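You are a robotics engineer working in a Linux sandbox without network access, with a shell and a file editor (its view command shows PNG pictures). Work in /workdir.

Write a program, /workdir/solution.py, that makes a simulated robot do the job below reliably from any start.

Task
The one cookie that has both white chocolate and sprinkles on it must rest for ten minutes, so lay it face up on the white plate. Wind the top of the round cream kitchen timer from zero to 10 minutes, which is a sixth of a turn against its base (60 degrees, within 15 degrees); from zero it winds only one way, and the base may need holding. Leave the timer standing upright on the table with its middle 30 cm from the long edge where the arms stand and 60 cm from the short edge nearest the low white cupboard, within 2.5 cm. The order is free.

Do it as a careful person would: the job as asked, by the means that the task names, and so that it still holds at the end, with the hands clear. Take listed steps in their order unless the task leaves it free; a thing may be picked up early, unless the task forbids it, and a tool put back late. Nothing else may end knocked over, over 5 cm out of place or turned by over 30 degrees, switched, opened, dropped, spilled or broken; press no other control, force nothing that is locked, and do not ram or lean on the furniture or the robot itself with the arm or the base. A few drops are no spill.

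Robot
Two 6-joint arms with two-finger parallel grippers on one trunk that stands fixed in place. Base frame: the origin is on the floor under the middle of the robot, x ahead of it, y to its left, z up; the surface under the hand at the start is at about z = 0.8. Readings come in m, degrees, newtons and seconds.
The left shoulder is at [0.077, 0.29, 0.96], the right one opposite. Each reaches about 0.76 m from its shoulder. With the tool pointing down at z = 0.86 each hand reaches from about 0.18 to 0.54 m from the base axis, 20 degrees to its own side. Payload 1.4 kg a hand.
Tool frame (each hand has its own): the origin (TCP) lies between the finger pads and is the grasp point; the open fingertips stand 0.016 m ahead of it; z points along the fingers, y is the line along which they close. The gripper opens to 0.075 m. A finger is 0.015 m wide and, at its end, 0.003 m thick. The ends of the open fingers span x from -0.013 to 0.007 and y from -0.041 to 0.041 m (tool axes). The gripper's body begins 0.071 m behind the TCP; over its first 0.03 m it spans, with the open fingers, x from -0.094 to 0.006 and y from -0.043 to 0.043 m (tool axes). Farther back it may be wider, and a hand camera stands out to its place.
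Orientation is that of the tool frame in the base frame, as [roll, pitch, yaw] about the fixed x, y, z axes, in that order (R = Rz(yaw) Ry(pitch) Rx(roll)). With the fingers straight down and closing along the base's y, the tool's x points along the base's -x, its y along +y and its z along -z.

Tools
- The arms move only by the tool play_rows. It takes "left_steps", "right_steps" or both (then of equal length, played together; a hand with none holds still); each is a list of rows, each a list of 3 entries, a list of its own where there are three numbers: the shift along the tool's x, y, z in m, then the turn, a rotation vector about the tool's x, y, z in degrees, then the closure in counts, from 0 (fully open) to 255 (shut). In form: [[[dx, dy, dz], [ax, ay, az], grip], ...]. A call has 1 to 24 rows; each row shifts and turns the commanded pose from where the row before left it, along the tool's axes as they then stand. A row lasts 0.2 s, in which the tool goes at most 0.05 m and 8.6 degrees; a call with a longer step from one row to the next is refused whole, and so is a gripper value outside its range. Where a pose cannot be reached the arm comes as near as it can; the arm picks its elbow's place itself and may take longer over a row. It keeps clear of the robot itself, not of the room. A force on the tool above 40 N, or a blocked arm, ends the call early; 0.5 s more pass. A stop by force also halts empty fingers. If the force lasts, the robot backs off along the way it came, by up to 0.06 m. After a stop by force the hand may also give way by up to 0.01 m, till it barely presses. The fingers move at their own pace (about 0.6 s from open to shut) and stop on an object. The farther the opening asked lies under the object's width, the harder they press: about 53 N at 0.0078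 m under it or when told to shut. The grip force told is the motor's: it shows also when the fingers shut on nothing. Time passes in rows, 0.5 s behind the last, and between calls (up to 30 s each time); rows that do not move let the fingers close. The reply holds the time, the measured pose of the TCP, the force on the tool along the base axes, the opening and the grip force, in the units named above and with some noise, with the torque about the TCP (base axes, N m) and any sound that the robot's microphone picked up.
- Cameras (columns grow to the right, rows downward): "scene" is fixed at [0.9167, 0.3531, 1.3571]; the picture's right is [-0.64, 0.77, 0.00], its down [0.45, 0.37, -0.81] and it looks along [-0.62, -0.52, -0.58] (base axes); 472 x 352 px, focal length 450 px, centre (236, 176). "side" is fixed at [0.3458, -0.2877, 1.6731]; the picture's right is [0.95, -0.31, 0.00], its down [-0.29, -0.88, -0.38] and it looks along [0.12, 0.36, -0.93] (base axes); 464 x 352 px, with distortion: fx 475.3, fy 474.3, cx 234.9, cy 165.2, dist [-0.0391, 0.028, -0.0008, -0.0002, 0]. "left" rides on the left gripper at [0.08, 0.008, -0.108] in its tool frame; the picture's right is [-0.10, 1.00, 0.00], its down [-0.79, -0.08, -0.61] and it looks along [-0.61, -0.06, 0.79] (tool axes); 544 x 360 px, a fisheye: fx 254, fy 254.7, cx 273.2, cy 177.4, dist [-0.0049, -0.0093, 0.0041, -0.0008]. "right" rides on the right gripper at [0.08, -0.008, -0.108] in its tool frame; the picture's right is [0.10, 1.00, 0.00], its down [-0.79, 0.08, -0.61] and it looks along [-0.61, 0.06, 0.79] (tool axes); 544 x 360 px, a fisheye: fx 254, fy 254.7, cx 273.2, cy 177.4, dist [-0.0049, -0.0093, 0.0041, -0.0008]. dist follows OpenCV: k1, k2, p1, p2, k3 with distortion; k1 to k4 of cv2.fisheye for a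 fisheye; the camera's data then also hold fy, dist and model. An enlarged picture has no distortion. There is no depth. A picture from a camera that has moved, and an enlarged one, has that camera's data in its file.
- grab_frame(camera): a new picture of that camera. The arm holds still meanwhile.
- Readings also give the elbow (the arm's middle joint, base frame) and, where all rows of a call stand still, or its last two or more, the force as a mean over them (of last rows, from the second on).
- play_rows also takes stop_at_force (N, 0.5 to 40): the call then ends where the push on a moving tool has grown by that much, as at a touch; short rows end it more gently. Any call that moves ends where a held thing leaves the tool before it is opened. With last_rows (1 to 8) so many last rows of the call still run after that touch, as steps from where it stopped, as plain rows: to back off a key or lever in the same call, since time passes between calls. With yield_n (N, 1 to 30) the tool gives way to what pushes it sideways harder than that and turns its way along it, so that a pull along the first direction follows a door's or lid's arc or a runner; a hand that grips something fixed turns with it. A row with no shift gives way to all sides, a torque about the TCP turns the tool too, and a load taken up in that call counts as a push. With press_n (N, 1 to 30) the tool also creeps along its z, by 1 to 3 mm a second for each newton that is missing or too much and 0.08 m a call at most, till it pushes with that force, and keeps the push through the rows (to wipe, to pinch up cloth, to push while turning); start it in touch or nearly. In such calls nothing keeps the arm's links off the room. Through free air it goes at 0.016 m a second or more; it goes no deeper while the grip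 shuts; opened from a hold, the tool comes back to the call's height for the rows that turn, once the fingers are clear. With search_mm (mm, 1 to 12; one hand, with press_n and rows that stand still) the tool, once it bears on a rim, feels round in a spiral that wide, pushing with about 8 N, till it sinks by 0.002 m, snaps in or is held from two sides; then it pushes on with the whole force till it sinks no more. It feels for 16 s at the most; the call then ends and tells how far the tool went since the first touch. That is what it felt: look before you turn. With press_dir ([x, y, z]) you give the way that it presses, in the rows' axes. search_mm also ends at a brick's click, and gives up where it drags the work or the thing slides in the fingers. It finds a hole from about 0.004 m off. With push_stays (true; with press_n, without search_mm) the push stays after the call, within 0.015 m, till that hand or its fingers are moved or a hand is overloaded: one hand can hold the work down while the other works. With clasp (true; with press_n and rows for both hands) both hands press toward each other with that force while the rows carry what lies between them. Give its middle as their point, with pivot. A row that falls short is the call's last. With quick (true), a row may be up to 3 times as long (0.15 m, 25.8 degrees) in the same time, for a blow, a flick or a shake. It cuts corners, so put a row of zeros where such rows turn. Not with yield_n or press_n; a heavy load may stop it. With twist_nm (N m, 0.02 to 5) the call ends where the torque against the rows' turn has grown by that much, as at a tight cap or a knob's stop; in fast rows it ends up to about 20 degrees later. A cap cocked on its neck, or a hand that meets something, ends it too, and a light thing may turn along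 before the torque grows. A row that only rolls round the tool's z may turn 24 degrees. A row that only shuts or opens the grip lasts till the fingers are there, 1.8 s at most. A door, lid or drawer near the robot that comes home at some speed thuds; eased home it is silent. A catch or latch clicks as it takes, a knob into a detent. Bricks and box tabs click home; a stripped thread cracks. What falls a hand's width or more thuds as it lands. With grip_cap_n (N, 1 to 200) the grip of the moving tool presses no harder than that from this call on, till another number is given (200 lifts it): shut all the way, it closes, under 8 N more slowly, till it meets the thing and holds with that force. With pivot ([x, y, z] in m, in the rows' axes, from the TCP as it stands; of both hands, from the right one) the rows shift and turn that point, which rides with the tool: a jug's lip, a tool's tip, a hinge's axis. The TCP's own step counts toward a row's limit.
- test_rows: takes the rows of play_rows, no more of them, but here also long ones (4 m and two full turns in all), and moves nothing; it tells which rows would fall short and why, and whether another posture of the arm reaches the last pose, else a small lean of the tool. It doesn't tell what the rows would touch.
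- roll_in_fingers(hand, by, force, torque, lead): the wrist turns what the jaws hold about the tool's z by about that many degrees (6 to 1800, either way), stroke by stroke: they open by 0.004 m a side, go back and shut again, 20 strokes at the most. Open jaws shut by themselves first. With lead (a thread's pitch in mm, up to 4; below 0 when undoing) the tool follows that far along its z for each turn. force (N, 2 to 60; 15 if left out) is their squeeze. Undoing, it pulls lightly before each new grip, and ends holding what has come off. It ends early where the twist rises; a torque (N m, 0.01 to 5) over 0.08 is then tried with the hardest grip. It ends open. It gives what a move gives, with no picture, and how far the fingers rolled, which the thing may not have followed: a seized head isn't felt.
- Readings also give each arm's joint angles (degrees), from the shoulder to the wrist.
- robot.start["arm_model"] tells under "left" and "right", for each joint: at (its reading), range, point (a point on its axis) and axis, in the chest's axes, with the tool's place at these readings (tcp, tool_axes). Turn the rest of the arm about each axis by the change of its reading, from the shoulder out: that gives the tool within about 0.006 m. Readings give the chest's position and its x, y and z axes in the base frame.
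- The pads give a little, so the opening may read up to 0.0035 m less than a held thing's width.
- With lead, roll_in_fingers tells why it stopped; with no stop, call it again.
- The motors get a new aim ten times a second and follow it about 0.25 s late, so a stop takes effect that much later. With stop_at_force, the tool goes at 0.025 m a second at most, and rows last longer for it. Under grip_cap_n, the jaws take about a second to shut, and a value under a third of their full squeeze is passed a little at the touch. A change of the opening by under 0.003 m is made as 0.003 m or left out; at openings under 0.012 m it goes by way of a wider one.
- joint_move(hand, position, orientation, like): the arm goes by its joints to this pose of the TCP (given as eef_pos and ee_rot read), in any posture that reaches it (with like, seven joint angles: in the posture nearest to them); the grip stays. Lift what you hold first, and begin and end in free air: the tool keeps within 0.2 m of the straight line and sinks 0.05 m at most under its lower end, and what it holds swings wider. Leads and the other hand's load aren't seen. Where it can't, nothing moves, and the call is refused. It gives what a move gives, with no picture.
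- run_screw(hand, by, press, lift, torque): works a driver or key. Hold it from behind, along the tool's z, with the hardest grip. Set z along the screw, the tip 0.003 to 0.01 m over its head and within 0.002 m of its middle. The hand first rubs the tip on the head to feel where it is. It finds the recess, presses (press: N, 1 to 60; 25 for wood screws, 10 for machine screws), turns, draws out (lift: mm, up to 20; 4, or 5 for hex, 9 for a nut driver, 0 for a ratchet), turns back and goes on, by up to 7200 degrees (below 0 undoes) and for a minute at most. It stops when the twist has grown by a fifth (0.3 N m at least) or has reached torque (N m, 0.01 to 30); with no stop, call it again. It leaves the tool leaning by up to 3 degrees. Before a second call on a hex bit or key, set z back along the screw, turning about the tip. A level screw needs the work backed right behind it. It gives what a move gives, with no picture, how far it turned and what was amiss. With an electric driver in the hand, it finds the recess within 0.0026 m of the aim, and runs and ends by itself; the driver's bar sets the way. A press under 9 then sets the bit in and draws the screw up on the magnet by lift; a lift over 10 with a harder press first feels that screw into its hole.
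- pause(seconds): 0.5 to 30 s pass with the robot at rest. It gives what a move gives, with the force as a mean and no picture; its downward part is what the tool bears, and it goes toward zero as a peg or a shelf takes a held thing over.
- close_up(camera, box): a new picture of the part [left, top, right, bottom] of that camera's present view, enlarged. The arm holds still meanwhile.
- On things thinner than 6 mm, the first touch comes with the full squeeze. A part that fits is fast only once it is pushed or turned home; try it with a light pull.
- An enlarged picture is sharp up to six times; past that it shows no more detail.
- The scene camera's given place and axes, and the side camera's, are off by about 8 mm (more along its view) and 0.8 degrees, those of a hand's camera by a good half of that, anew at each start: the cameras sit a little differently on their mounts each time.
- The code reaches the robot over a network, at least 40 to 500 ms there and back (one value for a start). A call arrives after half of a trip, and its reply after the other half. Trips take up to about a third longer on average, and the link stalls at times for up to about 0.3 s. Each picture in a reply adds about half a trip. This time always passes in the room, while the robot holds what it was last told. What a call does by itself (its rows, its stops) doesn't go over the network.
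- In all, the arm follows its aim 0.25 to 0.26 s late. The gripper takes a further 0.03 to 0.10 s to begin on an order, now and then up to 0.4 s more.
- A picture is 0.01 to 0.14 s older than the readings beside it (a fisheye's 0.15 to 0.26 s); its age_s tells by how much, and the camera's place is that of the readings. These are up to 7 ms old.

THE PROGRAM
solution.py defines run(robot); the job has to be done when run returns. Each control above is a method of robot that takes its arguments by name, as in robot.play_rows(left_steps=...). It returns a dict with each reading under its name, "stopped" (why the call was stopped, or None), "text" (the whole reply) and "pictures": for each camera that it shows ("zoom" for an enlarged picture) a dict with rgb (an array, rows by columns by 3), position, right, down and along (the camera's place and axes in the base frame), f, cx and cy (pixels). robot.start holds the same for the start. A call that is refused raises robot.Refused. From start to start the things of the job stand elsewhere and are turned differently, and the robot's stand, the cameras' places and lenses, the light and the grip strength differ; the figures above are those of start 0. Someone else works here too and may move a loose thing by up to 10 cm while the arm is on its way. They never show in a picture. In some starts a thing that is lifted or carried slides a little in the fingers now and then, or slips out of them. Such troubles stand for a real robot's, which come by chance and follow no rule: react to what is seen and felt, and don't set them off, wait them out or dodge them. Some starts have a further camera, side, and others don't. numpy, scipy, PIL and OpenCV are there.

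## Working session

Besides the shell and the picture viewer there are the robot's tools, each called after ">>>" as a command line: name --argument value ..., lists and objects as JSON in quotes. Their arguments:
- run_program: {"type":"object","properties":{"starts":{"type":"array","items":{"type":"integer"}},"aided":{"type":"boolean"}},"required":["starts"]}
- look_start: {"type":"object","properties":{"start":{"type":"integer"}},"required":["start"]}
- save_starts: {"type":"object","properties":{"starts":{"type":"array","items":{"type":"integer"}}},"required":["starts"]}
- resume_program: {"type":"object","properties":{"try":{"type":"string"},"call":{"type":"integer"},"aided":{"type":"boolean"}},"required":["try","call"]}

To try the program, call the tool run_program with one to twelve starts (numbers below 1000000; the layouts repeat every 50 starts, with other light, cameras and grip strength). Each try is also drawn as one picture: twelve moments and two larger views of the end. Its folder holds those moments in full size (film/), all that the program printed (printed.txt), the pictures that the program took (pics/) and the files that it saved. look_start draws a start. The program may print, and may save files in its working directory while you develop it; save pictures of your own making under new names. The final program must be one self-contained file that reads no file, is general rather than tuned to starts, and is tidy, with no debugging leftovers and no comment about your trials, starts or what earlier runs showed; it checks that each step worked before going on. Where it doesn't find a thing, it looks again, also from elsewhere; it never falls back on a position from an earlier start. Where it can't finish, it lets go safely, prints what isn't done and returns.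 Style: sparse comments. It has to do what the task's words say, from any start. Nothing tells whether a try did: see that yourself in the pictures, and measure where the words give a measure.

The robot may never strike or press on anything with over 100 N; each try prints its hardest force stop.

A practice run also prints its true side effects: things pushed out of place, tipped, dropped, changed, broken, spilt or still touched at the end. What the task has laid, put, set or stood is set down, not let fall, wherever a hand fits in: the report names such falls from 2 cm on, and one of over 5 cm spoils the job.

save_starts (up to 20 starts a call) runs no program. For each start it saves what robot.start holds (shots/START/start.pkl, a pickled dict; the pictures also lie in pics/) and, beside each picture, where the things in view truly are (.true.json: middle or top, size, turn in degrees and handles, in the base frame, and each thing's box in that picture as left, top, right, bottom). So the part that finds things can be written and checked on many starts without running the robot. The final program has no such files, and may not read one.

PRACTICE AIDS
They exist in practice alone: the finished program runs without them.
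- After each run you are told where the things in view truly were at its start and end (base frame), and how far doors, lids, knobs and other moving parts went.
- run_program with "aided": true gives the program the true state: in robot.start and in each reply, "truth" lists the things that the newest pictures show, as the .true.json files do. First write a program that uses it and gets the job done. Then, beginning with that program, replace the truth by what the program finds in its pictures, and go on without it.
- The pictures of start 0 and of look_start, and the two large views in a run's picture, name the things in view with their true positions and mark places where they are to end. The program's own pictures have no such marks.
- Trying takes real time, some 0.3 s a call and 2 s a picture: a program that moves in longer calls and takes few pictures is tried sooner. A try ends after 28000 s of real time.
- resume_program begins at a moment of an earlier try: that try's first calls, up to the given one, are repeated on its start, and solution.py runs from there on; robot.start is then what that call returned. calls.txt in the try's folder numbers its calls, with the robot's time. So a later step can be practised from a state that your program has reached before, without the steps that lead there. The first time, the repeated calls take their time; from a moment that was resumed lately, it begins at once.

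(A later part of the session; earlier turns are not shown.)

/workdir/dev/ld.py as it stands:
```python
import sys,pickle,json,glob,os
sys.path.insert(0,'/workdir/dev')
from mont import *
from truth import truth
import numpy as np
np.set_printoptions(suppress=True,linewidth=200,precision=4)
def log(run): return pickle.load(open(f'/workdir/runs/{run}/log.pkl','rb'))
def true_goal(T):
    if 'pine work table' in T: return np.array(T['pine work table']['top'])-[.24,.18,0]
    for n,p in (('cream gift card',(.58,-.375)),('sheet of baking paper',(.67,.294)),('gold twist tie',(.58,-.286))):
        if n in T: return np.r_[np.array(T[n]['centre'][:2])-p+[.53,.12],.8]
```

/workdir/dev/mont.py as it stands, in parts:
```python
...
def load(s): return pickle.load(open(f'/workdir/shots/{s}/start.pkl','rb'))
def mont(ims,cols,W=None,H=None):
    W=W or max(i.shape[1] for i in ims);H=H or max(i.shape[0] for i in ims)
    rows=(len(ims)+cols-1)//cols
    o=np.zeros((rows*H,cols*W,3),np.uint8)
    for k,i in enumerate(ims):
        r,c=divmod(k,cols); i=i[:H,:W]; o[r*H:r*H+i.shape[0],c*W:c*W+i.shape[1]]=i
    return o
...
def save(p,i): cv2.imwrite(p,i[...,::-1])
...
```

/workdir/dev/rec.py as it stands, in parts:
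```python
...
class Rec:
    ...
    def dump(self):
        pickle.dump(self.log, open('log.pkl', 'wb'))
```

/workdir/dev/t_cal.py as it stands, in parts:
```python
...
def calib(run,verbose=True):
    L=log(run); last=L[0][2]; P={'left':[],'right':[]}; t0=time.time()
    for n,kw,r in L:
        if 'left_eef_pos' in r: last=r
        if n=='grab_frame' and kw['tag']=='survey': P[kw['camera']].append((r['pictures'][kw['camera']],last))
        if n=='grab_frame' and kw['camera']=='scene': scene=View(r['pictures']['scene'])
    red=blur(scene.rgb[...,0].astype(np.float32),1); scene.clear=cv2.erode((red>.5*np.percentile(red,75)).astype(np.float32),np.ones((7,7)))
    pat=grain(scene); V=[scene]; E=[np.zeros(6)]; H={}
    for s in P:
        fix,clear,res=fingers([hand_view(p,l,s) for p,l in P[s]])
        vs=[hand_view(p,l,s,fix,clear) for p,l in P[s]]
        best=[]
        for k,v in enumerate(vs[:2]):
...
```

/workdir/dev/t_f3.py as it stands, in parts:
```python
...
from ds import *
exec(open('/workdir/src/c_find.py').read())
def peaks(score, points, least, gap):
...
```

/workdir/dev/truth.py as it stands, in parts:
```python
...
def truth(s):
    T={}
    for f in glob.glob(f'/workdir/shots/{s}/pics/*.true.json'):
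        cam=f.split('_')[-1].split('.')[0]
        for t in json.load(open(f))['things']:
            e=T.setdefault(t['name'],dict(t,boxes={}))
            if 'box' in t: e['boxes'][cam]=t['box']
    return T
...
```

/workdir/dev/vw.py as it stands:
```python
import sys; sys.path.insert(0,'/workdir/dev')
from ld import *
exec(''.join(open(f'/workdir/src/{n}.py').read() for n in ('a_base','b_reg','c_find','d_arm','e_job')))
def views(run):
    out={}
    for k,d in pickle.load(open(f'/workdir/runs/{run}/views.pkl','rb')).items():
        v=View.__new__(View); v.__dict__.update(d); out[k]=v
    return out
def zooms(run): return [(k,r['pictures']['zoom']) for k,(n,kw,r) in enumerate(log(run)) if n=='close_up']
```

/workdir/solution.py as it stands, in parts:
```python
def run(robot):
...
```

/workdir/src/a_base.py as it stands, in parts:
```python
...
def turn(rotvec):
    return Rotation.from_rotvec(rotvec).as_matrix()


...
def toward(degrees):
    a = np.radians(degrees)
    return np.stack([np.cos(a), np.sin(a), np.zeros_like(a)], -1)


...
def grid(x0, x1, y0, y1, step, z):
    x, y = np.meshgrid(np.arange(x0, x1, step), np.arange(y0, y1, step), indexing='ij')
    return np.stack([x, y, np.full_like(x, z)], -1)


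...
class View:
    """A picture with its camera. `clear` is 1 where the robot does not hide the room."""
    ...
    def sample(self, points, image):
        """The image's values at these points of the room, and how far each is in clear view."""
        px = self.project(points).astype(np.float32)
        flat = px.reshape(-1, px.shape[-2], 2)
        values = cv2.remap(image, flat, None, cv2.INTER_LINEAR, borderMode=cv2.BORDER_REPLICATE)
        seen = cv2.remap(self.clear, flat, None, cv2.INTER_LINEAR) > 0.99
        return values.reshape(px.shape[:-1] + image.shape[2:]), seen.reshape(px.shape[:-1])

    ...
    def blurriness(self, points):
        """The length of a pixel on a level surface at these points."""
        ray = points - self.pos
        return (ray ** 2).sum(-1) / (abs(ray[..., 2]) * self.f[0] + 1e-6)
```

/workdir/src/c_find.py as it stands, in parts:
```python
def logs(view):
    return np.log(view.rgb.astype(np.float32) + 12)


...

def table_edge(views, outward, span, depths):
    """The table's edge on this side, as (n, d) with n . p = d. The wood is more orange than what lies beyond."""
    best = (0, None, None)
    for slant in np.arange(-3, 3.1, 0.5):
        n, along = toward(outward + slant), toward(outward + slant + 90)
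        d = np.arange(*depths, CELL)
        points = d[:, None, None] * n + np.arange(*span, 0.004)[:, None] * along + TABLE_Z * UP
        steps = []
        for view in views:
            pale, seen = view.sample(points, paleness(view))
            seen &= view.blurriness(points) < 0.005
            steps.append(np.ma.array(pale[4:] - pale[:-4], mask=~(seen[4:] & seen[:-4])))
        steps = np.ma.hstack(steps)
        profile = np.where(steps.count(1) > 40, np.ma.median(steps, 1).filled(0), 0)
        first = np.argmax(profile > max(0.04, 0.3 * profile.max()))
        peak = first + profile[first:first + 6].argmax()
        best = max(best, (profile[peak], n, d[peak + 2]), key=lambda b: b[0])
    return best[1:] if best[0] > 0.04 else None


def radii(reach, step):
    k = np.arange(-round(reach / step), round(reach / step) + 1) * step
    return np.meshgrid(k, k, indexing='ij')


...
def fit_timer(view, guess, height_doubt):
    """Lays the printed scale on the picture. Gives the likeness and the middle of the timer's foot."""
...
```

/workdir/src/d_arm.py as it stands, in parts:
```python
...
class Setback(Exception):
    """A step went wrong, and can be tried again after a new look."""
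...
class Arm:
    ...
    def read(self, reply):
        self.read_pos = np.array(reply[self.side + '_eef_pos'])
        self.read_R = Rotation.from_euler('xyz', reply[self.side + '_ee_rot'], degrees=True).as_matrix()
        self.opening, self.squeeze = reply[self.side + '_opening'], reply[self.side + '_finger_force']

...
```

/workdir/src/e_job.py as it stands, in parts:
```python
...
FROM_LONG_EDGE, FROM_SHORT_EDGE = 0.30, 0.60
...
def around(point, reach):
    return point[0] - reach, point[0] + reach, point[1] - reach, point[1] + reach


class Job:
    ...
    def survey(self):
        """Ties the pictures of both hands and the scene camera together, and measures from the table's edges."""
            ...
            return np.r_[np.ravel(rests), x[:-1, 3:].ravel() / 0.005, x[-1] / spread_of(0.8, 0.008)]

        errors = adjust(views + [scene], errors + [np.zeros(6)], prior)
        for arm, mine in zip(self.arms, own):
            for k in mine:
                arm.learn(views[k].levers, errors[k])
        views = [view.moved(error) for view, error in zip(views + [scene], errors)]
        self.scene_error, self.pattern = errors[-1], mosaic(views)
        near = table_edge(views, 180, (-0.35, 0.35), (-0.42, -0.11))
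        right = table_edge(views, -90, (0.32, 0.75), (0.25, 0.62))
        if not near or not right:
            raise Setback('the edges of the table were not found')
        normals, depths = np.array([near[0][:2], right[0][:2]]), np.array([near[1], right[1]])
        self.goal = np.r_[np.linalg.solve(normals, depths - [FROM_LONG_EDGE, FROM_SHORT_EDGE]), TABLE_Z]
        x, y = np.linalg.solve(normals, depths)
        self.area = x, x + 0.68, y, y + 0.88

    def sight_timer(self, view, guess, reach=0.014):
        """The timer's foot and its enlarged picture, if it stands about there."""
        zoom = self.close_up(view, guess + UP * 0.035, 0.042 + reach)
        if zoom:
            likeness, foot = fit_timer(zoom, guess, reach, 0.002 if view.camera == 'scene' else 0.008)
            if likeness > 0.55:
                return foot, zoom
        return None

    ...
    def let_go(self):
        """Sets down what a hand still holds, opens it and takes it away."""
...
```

```bash
cd /workdir && python - <<'E'
s=open('/workdir/src/e_job.py').read()
s=s.replace('''    def sight_timer(self, view, guess, reach=0.014):''','''    def sight_timer(self, view, guess):''').replace("guess + UP * 0.035, 0.042 + reach)","guess + UP * 0.035, 0.056)").replace("fit_timer(zoom, guess, reach, 0.002","fit_timer(zoom, guess, 0.002").replace("likeness > 0.55","likeness > 0.45")
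open('/workdir/src/e_job.py','w').write(s)
E
cat >> dev/vw.py <<'E'
class Replay:
    class Refused(Exception): pass
    def __init__(s,L): s.L=L; s.k=0; s.start=L[0][2]
    def __getattr__(s,name):
        def f(**kw):
            s.k+=1; assert s.L[s.k][0]==name,(s.k,name,s.L[s.k][0]); return s.L[s.k][2]
        return f
def surveyed(run):
    got={}
    te=globals()['table_edge']
    def spy(views,*a): got['views']=views; return te(views,*a)
    globals()['table_edge']=spy
    j=Job(Replay(log(run))); j.let_go()
    try: j.survey()
    except Setback as e: print(e)
    globals()['table_edge']=te
    return j,got['views']
def top(v,area=(0.05,.92,-.62,.62),step=.002):
    c,seen=v.sample(grid(*area,step,TABLE_Z),v.rgb); return (c*seen[...,None])[::-1,::-1]
E
python - <<'E'
exec(open('dev/vw.py').read())
j,vs=surveyed('031_start3')
print(j.goal,true_goal(truth(3)))
print(table_edge(vs, 180, (-0.35, 0.35), (-0.42, -0.11)),table_edge(vs, -90, (0.32, 0.75), (0.25, 0.62)))
ims=[]
for v in vs:
    print(v.camera,table_edge([v], 180, (-0.35, 0.35), (-0.42, -0.11)),table_edge([v], -90, (0.32, 0.75), (0.25, 0.62)))
    im=np.ascontiguousarray(top(v)); r=im.shape[0]-1-int((0.18-.05)/.002); im[r,::4]=(0,255,0); ims.append(im)
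save('view/a.png',mont(ims,3))
E
```

```text
[0.4638 0.1666 0.8   ] [0.48 0.17 0.8 ]
(array([-0.9997, -0.0262,  0.    ]), np.float64(-0.16799999999999976)) (array([ 0.0087, -1.    ,  0.    ]), np.float64(0.43750000000000017))
left (array([-0.9986, -0.0523,  0.    ]), np.float64(-0.16499999999999976)) None
left (array([-1.    , -0.0087,  0.    ]), np.float64(-0.417)) (array([-0.0175, -0.9998,  0.    ]), np.float64(0.29050000000000004))
left (array([-0.9994,  0.0349,  0.    ]), np.float64(-0.37949999999999995)) None
right (array([-1.,  0.,  0.]), np.float64(-0.17999999999999977)) None
right (array([-0.9998,  0.0175,  0.    ]), np.float64(-0.38399999999999995)) (array([-0.0523, -0.9986,  0.    ]), np.float64(0.3715000000000001))
right (array([-0.9986, -0.0523,  0.    ]), np.float64(-0.3434999999999999)) (array([-0.0087, -1.    ,  0.    ]), np.float64(0.42850000000000016))
scene (array([-0.9997,  0.0262,  0.    ]), np.float64(-0.17549999999999977)) (array([ 0.0262, -0.9997,  0.    ]), np.float64(0.4510000000000002))
```

View /workdir/view/a.png

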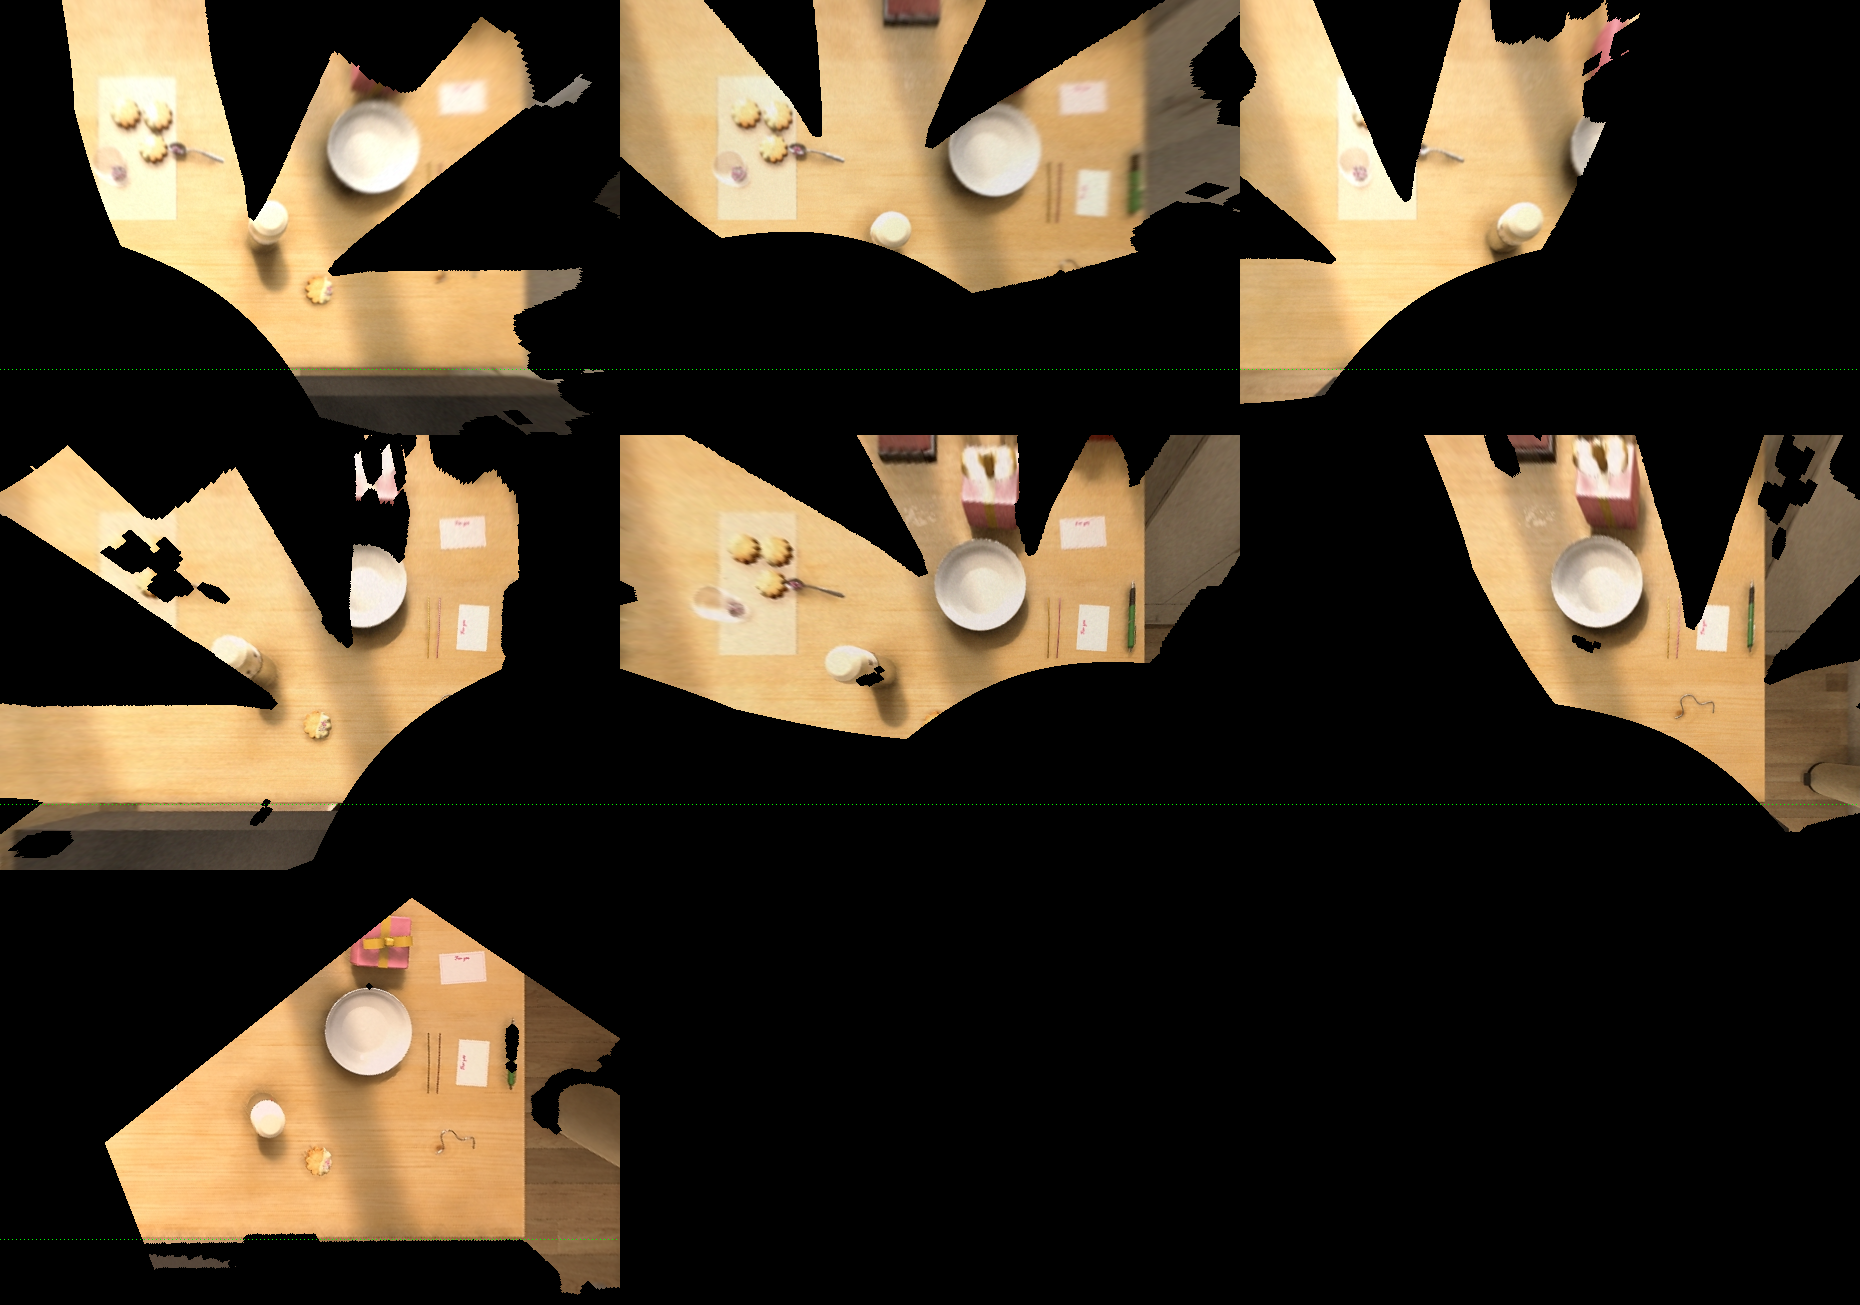

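```bash
cd /workdir && cat dev/rec.py; python - <<'E'
exec(open('dev/vw.py').read())
L=log('012_start2')
for e in L[:24]: print(e[0], [x if isinstance(x,str) else list(x)[:3] for x in e[1:]])
E
```

```text
import pickle
class Rec:
    def __init__(self, robot):
        self._r = robot; self.start = robot.start; self.Refused = robot.Refused; self.log = [('start', {}, robot.start)]; self.tag = ''
    def __getattr__(self, name):
        f = getattr(self._r, name)
        def g(**kw):
            r = f(**kw)
            self.log.append((name, dict(kw, tag=self.tag), r))
            return r
        return g
    def dump(self):
        pickle.dump(self.log, open('log.pkl', 'wb'))
start [[], ['stopped', 'text', 'time_s']]
play_rows [['left_steps', 'tag'], ['stopped', 'text', 'time_s']]
play_rows [['right_steps', 'tag'], ['stopped', 'text', 'time_s']]
grab_frame [['camera', 'tag'], ['stopped', 'text', 'taken']]
close_up [['camera', 'box', 'tag'], ['stopped', 'text', '2.46 times; it has an f, cx and cy of its own']]
play_rows [['right_steps', 'tag'], ['stopped', 'text', 'time_s']]
grab_frame [['camera', 'tag'], ['stopped', 'text', 'taken']]
play_rows [['right_steps', 'tag'], ['stopped', 'text', 'time_s']]
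grab_frame [['camera', 'tag'], ['stopped', 'text', 'taken']]
play_rows [['right_steps', 'tag'], ['stopped', 'text', 'time_s']]
play_rows [['left_steps', 'tag'], ['stopped', 'text', 'time_s']]
grab_frame [['camera', 'tag'], ['stopped', 'text', 'taken']]
close_up [['camera', 'box', 'tag'], ['stopped', 'text', '2.46 times; it has an f, cx and cy of its own']]
play_rows [['left_steps', 'tag'], ['stopped', 'text', 'time_s']]
grab_frame [['camera', 'tag'], ['stopped', 'text', 'taken']]
play_rows [['left_steps', 'tag'], ['stopped', 'text', 'time_s']]
grab_frame [['camera', 'tag'], ['stopped', 'text', 'taken']]
play_rows [['left_steps', 'tag'], ['stopped', 'text', 'time_s']]
grab_frame [['camera', 'tag'], ['stopped', 'text', 'taken']]
close_up [['camera', 'box', 'tag'], ['stopped', 'text', '4.87 times; it has an f, cx and cy of its own']]
close_up [['camera', 'box', 'tag'], ['stopped', 'text', '5.18 times; it has an f, cx and cy of its own']]
grab_frame [['camera', 'tag'], ['stopped', 'text', 'taken']]
close_up [['camera', 'box', 'tag'], ['stopped', 'text', '7.99 times; it has an f, cx and cy of its own']]
close_up [['camera', 'box', 'tag'], ['stopped', 'text', '7.87 times; it has an f, cx and cy of its own']]
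```

```bash
cd /workdir && python - <<'E'
s=open('dev/vw.py').read()
s=s.replace("j=Job(Replay(log(run))); j.let_go()","""L=log(run)
    if run.startswith('012'): L=[L[k] for k in (0,10,11,13,14,15,16,17,2,3,5,6,7,8,9,18)]
    else: L=L[:1]+L[3:]
    j=Job(Replay(L))""")
open('dev/vw.py','w').write(s)
E
cat > dev/t_sv.py <<'E'
exec(open('/workdir/dev/vw.py').read())
runs=[r for r in sorted(os.listdir('/workdir/runs')) if r[:3] in sys.argv[3:]]
os.makedirs('/workdir/dev/sv',exist_ok=True)
for r in runs[int(sys.argv[1])::int(sys.argv[2])]:
    if os.path.exists(f'/workdir/dev/sv/{r}.pkl'): continue
    j,vs=surveyed(r)
    pickle.dump([v.__dict__ for v in vs],open(f'/workdir/dev/sv/{r}.pkl','wb'))
    print(r,None if j.goal is None else ((j.goal-true_goal(truth(int(r.split('start')[1])%50)))*1000).round(1),flush=True)
E
(python dev/t_sv.py 0 2 012 030 031 > /tmp/a0 2>&1 & python dev/t_sv.py 1 2 012 030 031 > /tmp/a1 2>&1; wait); cat /tmp/a0 /tmp/a1
```

```text
012_start10 [-0.  -1.5  0. ]
012_start2 [ 4.5 -0.7  0. ]
012_start27 [ 0.5 -3.1  0. ]
012_start5 [ 3.5 -2.1  0. ]
012_start8 [-1.5 -4.2  0. ]
030_start0 [ 2.  -2.8  0. ]
031_start2 [ 4.5 -3.7  0. ]
031_start4 [ 2.5 -0.3  0. ]
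031_start6 [-5.   1.6  0. ]
031_start8 [-1.5 -2.7  0. ]
012_start14 [ 5.4 -4.7  0. ]
012_start23 [ 1.  -0.3  0. ]
012_start4 [ 1.  -0.2  0. ]
012_start6 [-3.5  1.6  0. ]
012_start9 [ 2.  -2.1  0. ]
031_start1 [-5.  -2.4  0. ]
031_start3 [-16.2  -3.4   0. ]
031_start5 [ 5.  -2.1  0. ]
031_start7 [-3.5 -2.1  0. ]
```

```bash
cd /workdir && python - <<'E'
s=open('/workdir/src/c_find.py').read()
a=s.index('def table_edge'); b=s.index('def radii')
new='''def table_edge(views, outward, span, depths):
    """The first straight change of colour on the way outward (degrees): how marked it is, and how far out."""
    d = np.arange(*depths, CELL)
    points = d[:, None, None] * toward(outward) + np.arange(*span, 0.004)[:, None] * toward(outward + 90) + TABLE_Z * UP
    steps = []
    for view in views:
        colour, seen = view.sample(points, logs(view))
        seen &= view.blurriness(points) < 0.005
        steps.append(np.ma.array(np.linalg.norm(colour[4:] - colour[:-4], axis=-1), mask=~(seen[4:] & seen[:-4])))
    steps = np.ma.hstack(steps)
    profile = np.where(steps.count(1) > 60, np.ma.median(steps, 1).filled(0), 0)
    first = np.argmax(profile > max(0.12, 0.25 * profile.max()))
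    peak = first + profile[first:first + 4].argmax()
    return profile[peak], d[peak + 2], profile


def table_corner(views):
    """The corner of the long edge at the arms and the short edge to their right, and the table's turn."""
    fits = [(*table_edge(views, 180 + slant, (-0.35, 0.35), (-0.42, -0.11)),
             *table_edge(views, 270 + slant, (0.32, 0.75), (0.25, 0.62)), slant) for slant in np.arange(-3, 3.1, 0.25)]
    return fits


'''
open('/workdir/src/c_find.py','w').write(s[:a]+new+s[b:])
E
cat > dev/t_ed.py <<'E'
exec(open('/workdir/dev/vw.py').read())
import time
ims=[]
for f in sorted(glob.glob('/workdir/dev/sv/*.pkl')):
    vs=[]
    for d in pickle.load(open(f,'rb')):
        v=View.__new__(View); v.__dict__.update(d); vs.append(v)
    r=f.split('/')[-1][:-4]; g=true_goal(truth(int(r.split('start')[1])%50))
    t=time.time(); fits=table_corner(vs); t=time.time()-t
    a,near,pa,b,right,pb,sl=max(fits,key=lambda f:f[0]+f[3])
    goal=toward(180+sl)*(near-.3)+toward(270+sl)*(right-.6)
    print(r,'%.2f %.2f'%(a,b),sl,((goal-g)*1000).round(1)[:2],'%.1fs'%t)
    im=np.full((130,460,3),255,np.uint8)
    for p,o,tr in ((pa,0,(0.42-(g[0]-.3))/CELL-2),(pb,210,((.6-g[1])-.25)/CELL-2)):
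        cv2.line(im,(int(o+tr),0),(int(o+tr),130),(0,200,0),1)
        cv2.polylines(im,[np.c_[o+np.arange(len(p)),125-p*80].astype(np.int32)],False,(0,0,0),1)
    ims.append(lab(im,r))
save('/workdir/view/a.png',mont(ims,4))
E
python dev/t_ed.py
```

```text
012_start10 1.38 0.59 0.0 [-0.   1.5] 5.7s
012_start14 1.21 0.70 0.25 [-109.9   -2.9] 4.4s
012_start2 1.60 0.54 0.0 [4.5 0.5] 4.2s
012_start23 0.56 0.66 -0.25 [6.2 0.7] 4.1s
012_start27 0.84 0.41 1.5 [-114.9   -3.8] 4.2s
012_start4 0.44 0.90 0.25 [6.3 2.3] 4.2s
012_start5 1.88 0.50 0.25 [-112.7    0.5] 5.0s
012_start6 1.94 0.59 0.75 [-70.2   3. ] 4.8s
012_start8 1.33 0.96 0.75 [-15.7  -1.4] 4.2s
012_start9 1.67 0.41 0.5 [-111.9   -1.9] 5.0s
030_start0 2.22 0.57 -0.25 [-64.5  -0. ] 4.5s
031_start1 1.52 0.63 0.25 [-68.5   1. ] 4.3s
031_start2 1.62 0.50 0.0 [4.5 0.5] 4.7s
031_start3 0.51 1.17 0.0 [ 6. -0.] 4.8s
031_start4 0.46 0.89 0.0 [8.5 1.5] 4.7s
031_start5 1.73 0.51 0.0 [-112.     1.5] 3.7s
031_start6 1.91 0.59 0.5 [-71.   4.] 4.1s
031_start7 1.10 0.60 0.75 [-70.8  -0.5] 3.6s
031_start8 1.32 1.01 -0.25 [-14.2   1. ] 3.6s
```

View /workdir/view/a.png

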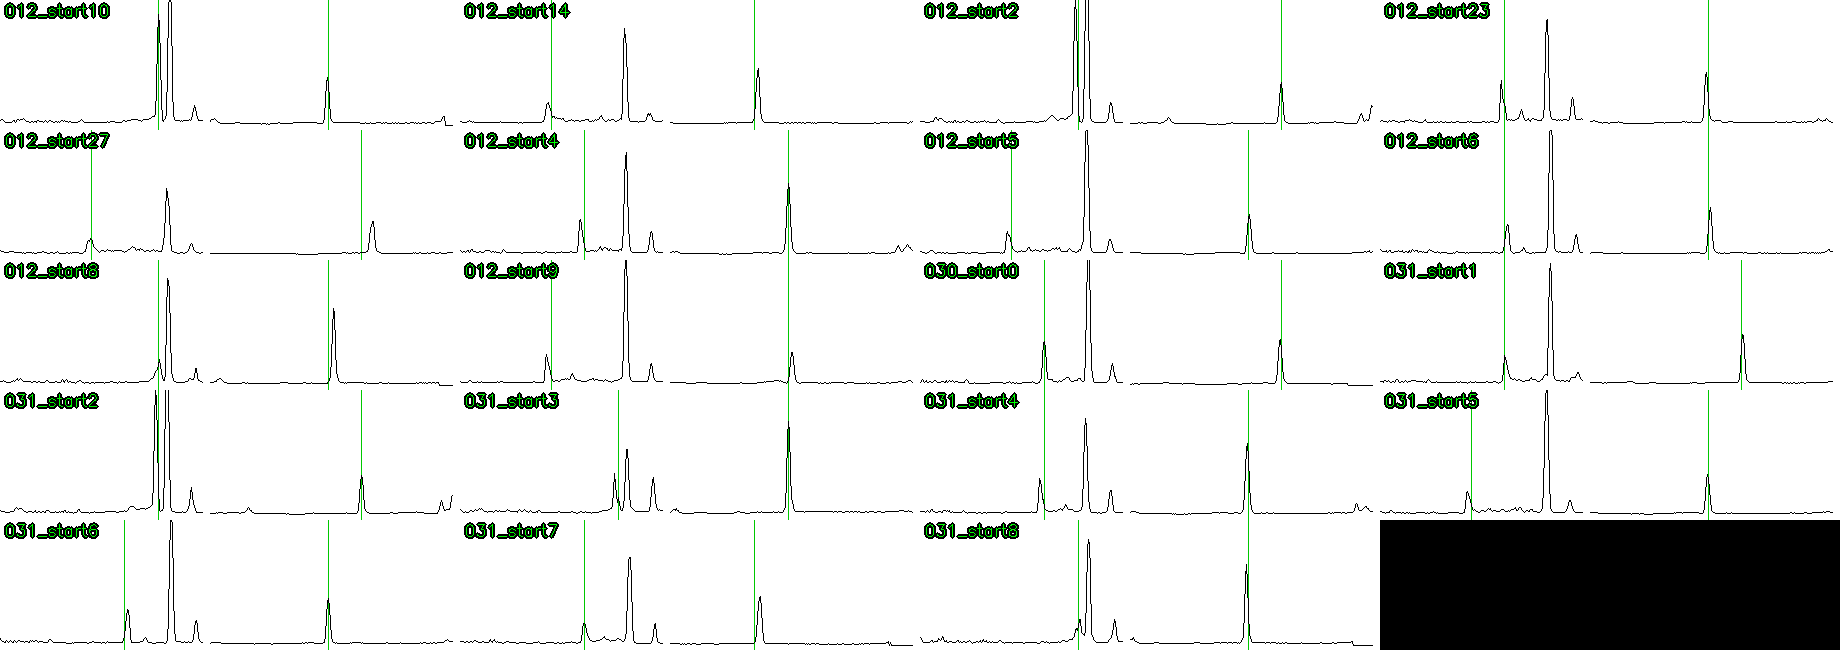

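```bash
cd /workdir && python - <<'E'
s=open('/workdir/src/c_find.py').read()
a=s.index('def table_edge'); b=s.index('def radii')
new='''def colour_steps(views, outward, span, depths):
    """For lines across the way outward (degrees), at these depths: how much the colour changes all along each."""
    points = depths[:, None, None] * toward(outward) + np.arange(*span, 0.004)[:, None] * toward(outward + 90) + TABLE_Z * UP
    steps = []
    for view in views:
        colour, seen = view.sample(points, logs(view))
        seen &= view.blurriness(points) < 0.005
        change = colour[4:] - colour[:-4]
        step = 2 * (change[..., 2] - change[..., 0]) + abs(change[..., 1])
        steps.append(np.ma.array(step, mask=~(seen[4:] & seen[:-4])))
    steps = np.ma.hstack(steps)
    return np.pad(np.where(steps.count(1) > 60, np.ma.median(steps, 1).filled(0), 0), 2)


def table_corner(views):
    """Where the long edge at the arms meets the short edge to their right, and the table's turn."""
    sides = (180, (-0.35, 0.35), np.arange(-0.42, -0.11, CELL)), (270, (0.32, 0.75), np.arange(0.25, 0.62, CELL))
    trials = {slant: [colour_steps(views, outward + slant, *rest) for outward, *rest in sides]
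              for slant in np.arange(-3, 3.1, 0.5)}
    slant = max(trials, key=lambda slant: sum(steps.max() for steps in trials[slant]))
    corner = TABLE_Z * UP
    for (outward, _, depths), steps in zip(sides, trials[slant]):
        first = np.argmax(steps > 0.2)
        corner = corner + toward(outward + slant) * depths[first + steps[first:first + 4].argmax()]
    return corner, slant, trials[slant]


'''
open('/workdir/src/c_find.py','w').write(s[:a]+new+s[b:])
s=open('dev/t_ed.py').read()
s=s.replace("a,near,pa,b,right,pb,sl=max(fits,key=lambda f:f[0]+f[3])","c,sl,(pa,pb)=fits").replace("goal=toward(180+sl)*(near-.3)+toward(270+sl)*(right-.6)","goal=c+toward(sl)*.3+toward(90+sl)*.6").replace("'%.2f %.2f'%(a,b)","'base %.2f %.2f'%(pa[:int((0.42-(g[0]-.3))/CELL)-8].max(),pb[:int(((.6-g[1])-.25)/CELL)-8].max()), 'peak %.2f %.2f'%(pa[:int((0.42-(g[0]-.3))/CELL)+4].max(),pb.max())").replace("CELL-2","CELL")
open('dev/t_ed.py','w').write(s)
E
python dev/t_ed.py
```

```text
012_start10 base 0.12 0.07 peak 1.52 0.50 0.0 [-0.   1.5] 2.3s
012_start14 base 0.05 0.03 peak 0.46 0.54 -0.5 [ 6.9 -2.6] 2.3s
012_start2 base 0.10 0.07 peak 1.65 0.42 0.0 [4.5 0.5] 2.4s
012_start23 base 0.11 0.04 peak 0.47 0.54 0.0 [ 1. -0.] 1.9s
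012_start27 base 0.06 0.03 peak 0.40 0.44 0.5 [ 2.5 -0.4] 1.7s
012_start4 base 0.08 0.03 peak 0.45 0.55 0.0 [5.5 1.5] 1.8s
012_start5 base 0.05 0.04 peak 0.31 0.37 0.0 [ 3.5 -0. ] 2.1s
012_start6 base 0.09 0.03 peak 0.73 0.52 0.0 [-3.5  4.5] 2.4s
012_start8 base 0.14 0.04 peak 0.66 0.55 0.0 [-0.  -1.5] 2.4s
012_start9 base 0.06 0.05 peak 0.32 0.41 0.0 [ 3.5 -1.5] 2.4s
030_start0 base 0.09 0.04 peak 0.62 0.39 0.0 [ 1. -1.] 2.4s
031_start1 base 0.08 0.04 peak 0.43 0.52 0.0 [-2.   0.5] 2.4s
031_start2 base 0.09 0.08 peak 1.62 0.38 0.0 [4.5 0.5] 2.4s
031_start3 base 0.12 0.04 peak 0.39 0.66 0.0 [-0. -0.] 2.4s
031_start4 base 0.09 0.03 peak 0.46 0.57 0.0 [5.5 1.5] 2.5s
031_start5 base 0.05 0.04 peak 0.30 0.36 0.0 [ 3.5 -0. ] 2.5s
031_start6 base 0.10 0.03 peak 0.76 0.52 0.5 [-5.   4.6] 2.5s
031_start7 base 0.07 0.02 peak 0.34 0.55 0.0 [-0.5 -0.5] 2.0s
031_start8 base 0.14 0.04 peak 0.63 0.57 0.0 [-0. -0.] 1.7s
```

```bash
cd /workdir && python - <<'E'
s=open('/workdir/src/c_find.py').read()
s=s.replace('''        first = np.argmax(steps > 0.2)
''','''        first = np.argmax(steps > 0.2)
        if steps[first] <= 0.2:
            return None
''').replace("return corner, slant, trials[slant]","return corner, slant")
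s=s.replace('''    points = depths[:, None, None] * toward(outward) + np.arange(*span, 0.004)[:, None] * toward(outward + 90) + TABLE_Z * UP
''','''    line = np.arange(*span, 0.004)[:, None] * toward(outward + 90) + TABLE_Z * UP
    points = line + depths[:, None, None] * toward(outward)
''')
open('/workdir/src/c_find.py','w').write(s)
s=open('/workdir/src/e_job.py').read()
a=s.index("        near = table_edge"); b=s.index("    def sight_timer")
s=s[:a]+'''        found = table_corner(views)
        if not found:
            raise Setback('the edges of the table were not found')
        corner, slant = found
        self.goal = corner + FROM_LONG_EDGE * toward(slant) + FROM_SHORT_EDGE * toward(slant + 90)
        self.area = corner[0], corner[0] + 0.68, corner[1], corner[1] + 0.88

'''+s[b:]
open('/workdir/src/e_job.py','w').write(s)
s=open('dev/vw.py').read().replace('table_edge','table_corner'); open('dev/vw.py','w').write(s)
E
cat > dev/t_ck.py <<'E'
exec(open('/workdir/dev/vw.py').read())
import re
def cases():
    out=[]
    for r in sorted(glob.glob('/workdir/runs/03[013-9]*/trace.txt')+glob.glob('/workdir/runs/0[4-9]*/trace.txt')):
        run=r.split('/')[-2]; V=views(run); L=log(run); seen=set()
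        for l in open(r):
            m=re.match(r'\s*(\d+) .*sight_cookie\(V(\d+), (\[.*?\]), (\S+)\)( -> \((\S+) (\[.*?\])\))?',l)
            if m and L[int(m[1])][0]=='close_up':
                v=V[int(m[2])]; g=np.array(eval(m[3]))/1000
                z=View(L[int(m[1])][2]['pictures']['zoom'],v.camera); z.pos,z.R=v.pos,v.R@v.given_R.T@z.R
                key=(v.camera,tuple((g*100).round()),tuple((v.pos*100).round()))
                if key in seen: continue
                seen.add(key); out.append((run,int(m[1]),z,g,m[6] and float(m[6]),m[7] and np.array(eval(m[7]))/1000))
    for run in sorted(os.listdir('/workdir/runs')):
        if run.startswith('012'):
            T=truth(int(run.split('start')[1]))
            for k,(n,kw,r) in enumerate(log(run)):
                if n=='close_up' and kw['tag']=='cookie':
                    out.append((run,k,View(r['pictures']['zoom'],kw['camera']),np.r_[T['sprinkled dipped cookie']['centre'][:2],.8],None,None))
    return out
if __name__=='__main__':
    C=cases(); print(len(C))
    ims=[]
    for k,(run,c,z,g,s,p) in enumerate(C):
        im=z.sample(grid(*around(g,.06),.0008,.804),z.rgb)[0]
        ims.append(lab(im,f'{k} {z.camera[0]} {s or 0:.2f}'))
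    save('/workdir/view/a.png',mont(ims,12))
E
python dev/t_ck.py
```

```text
75
```

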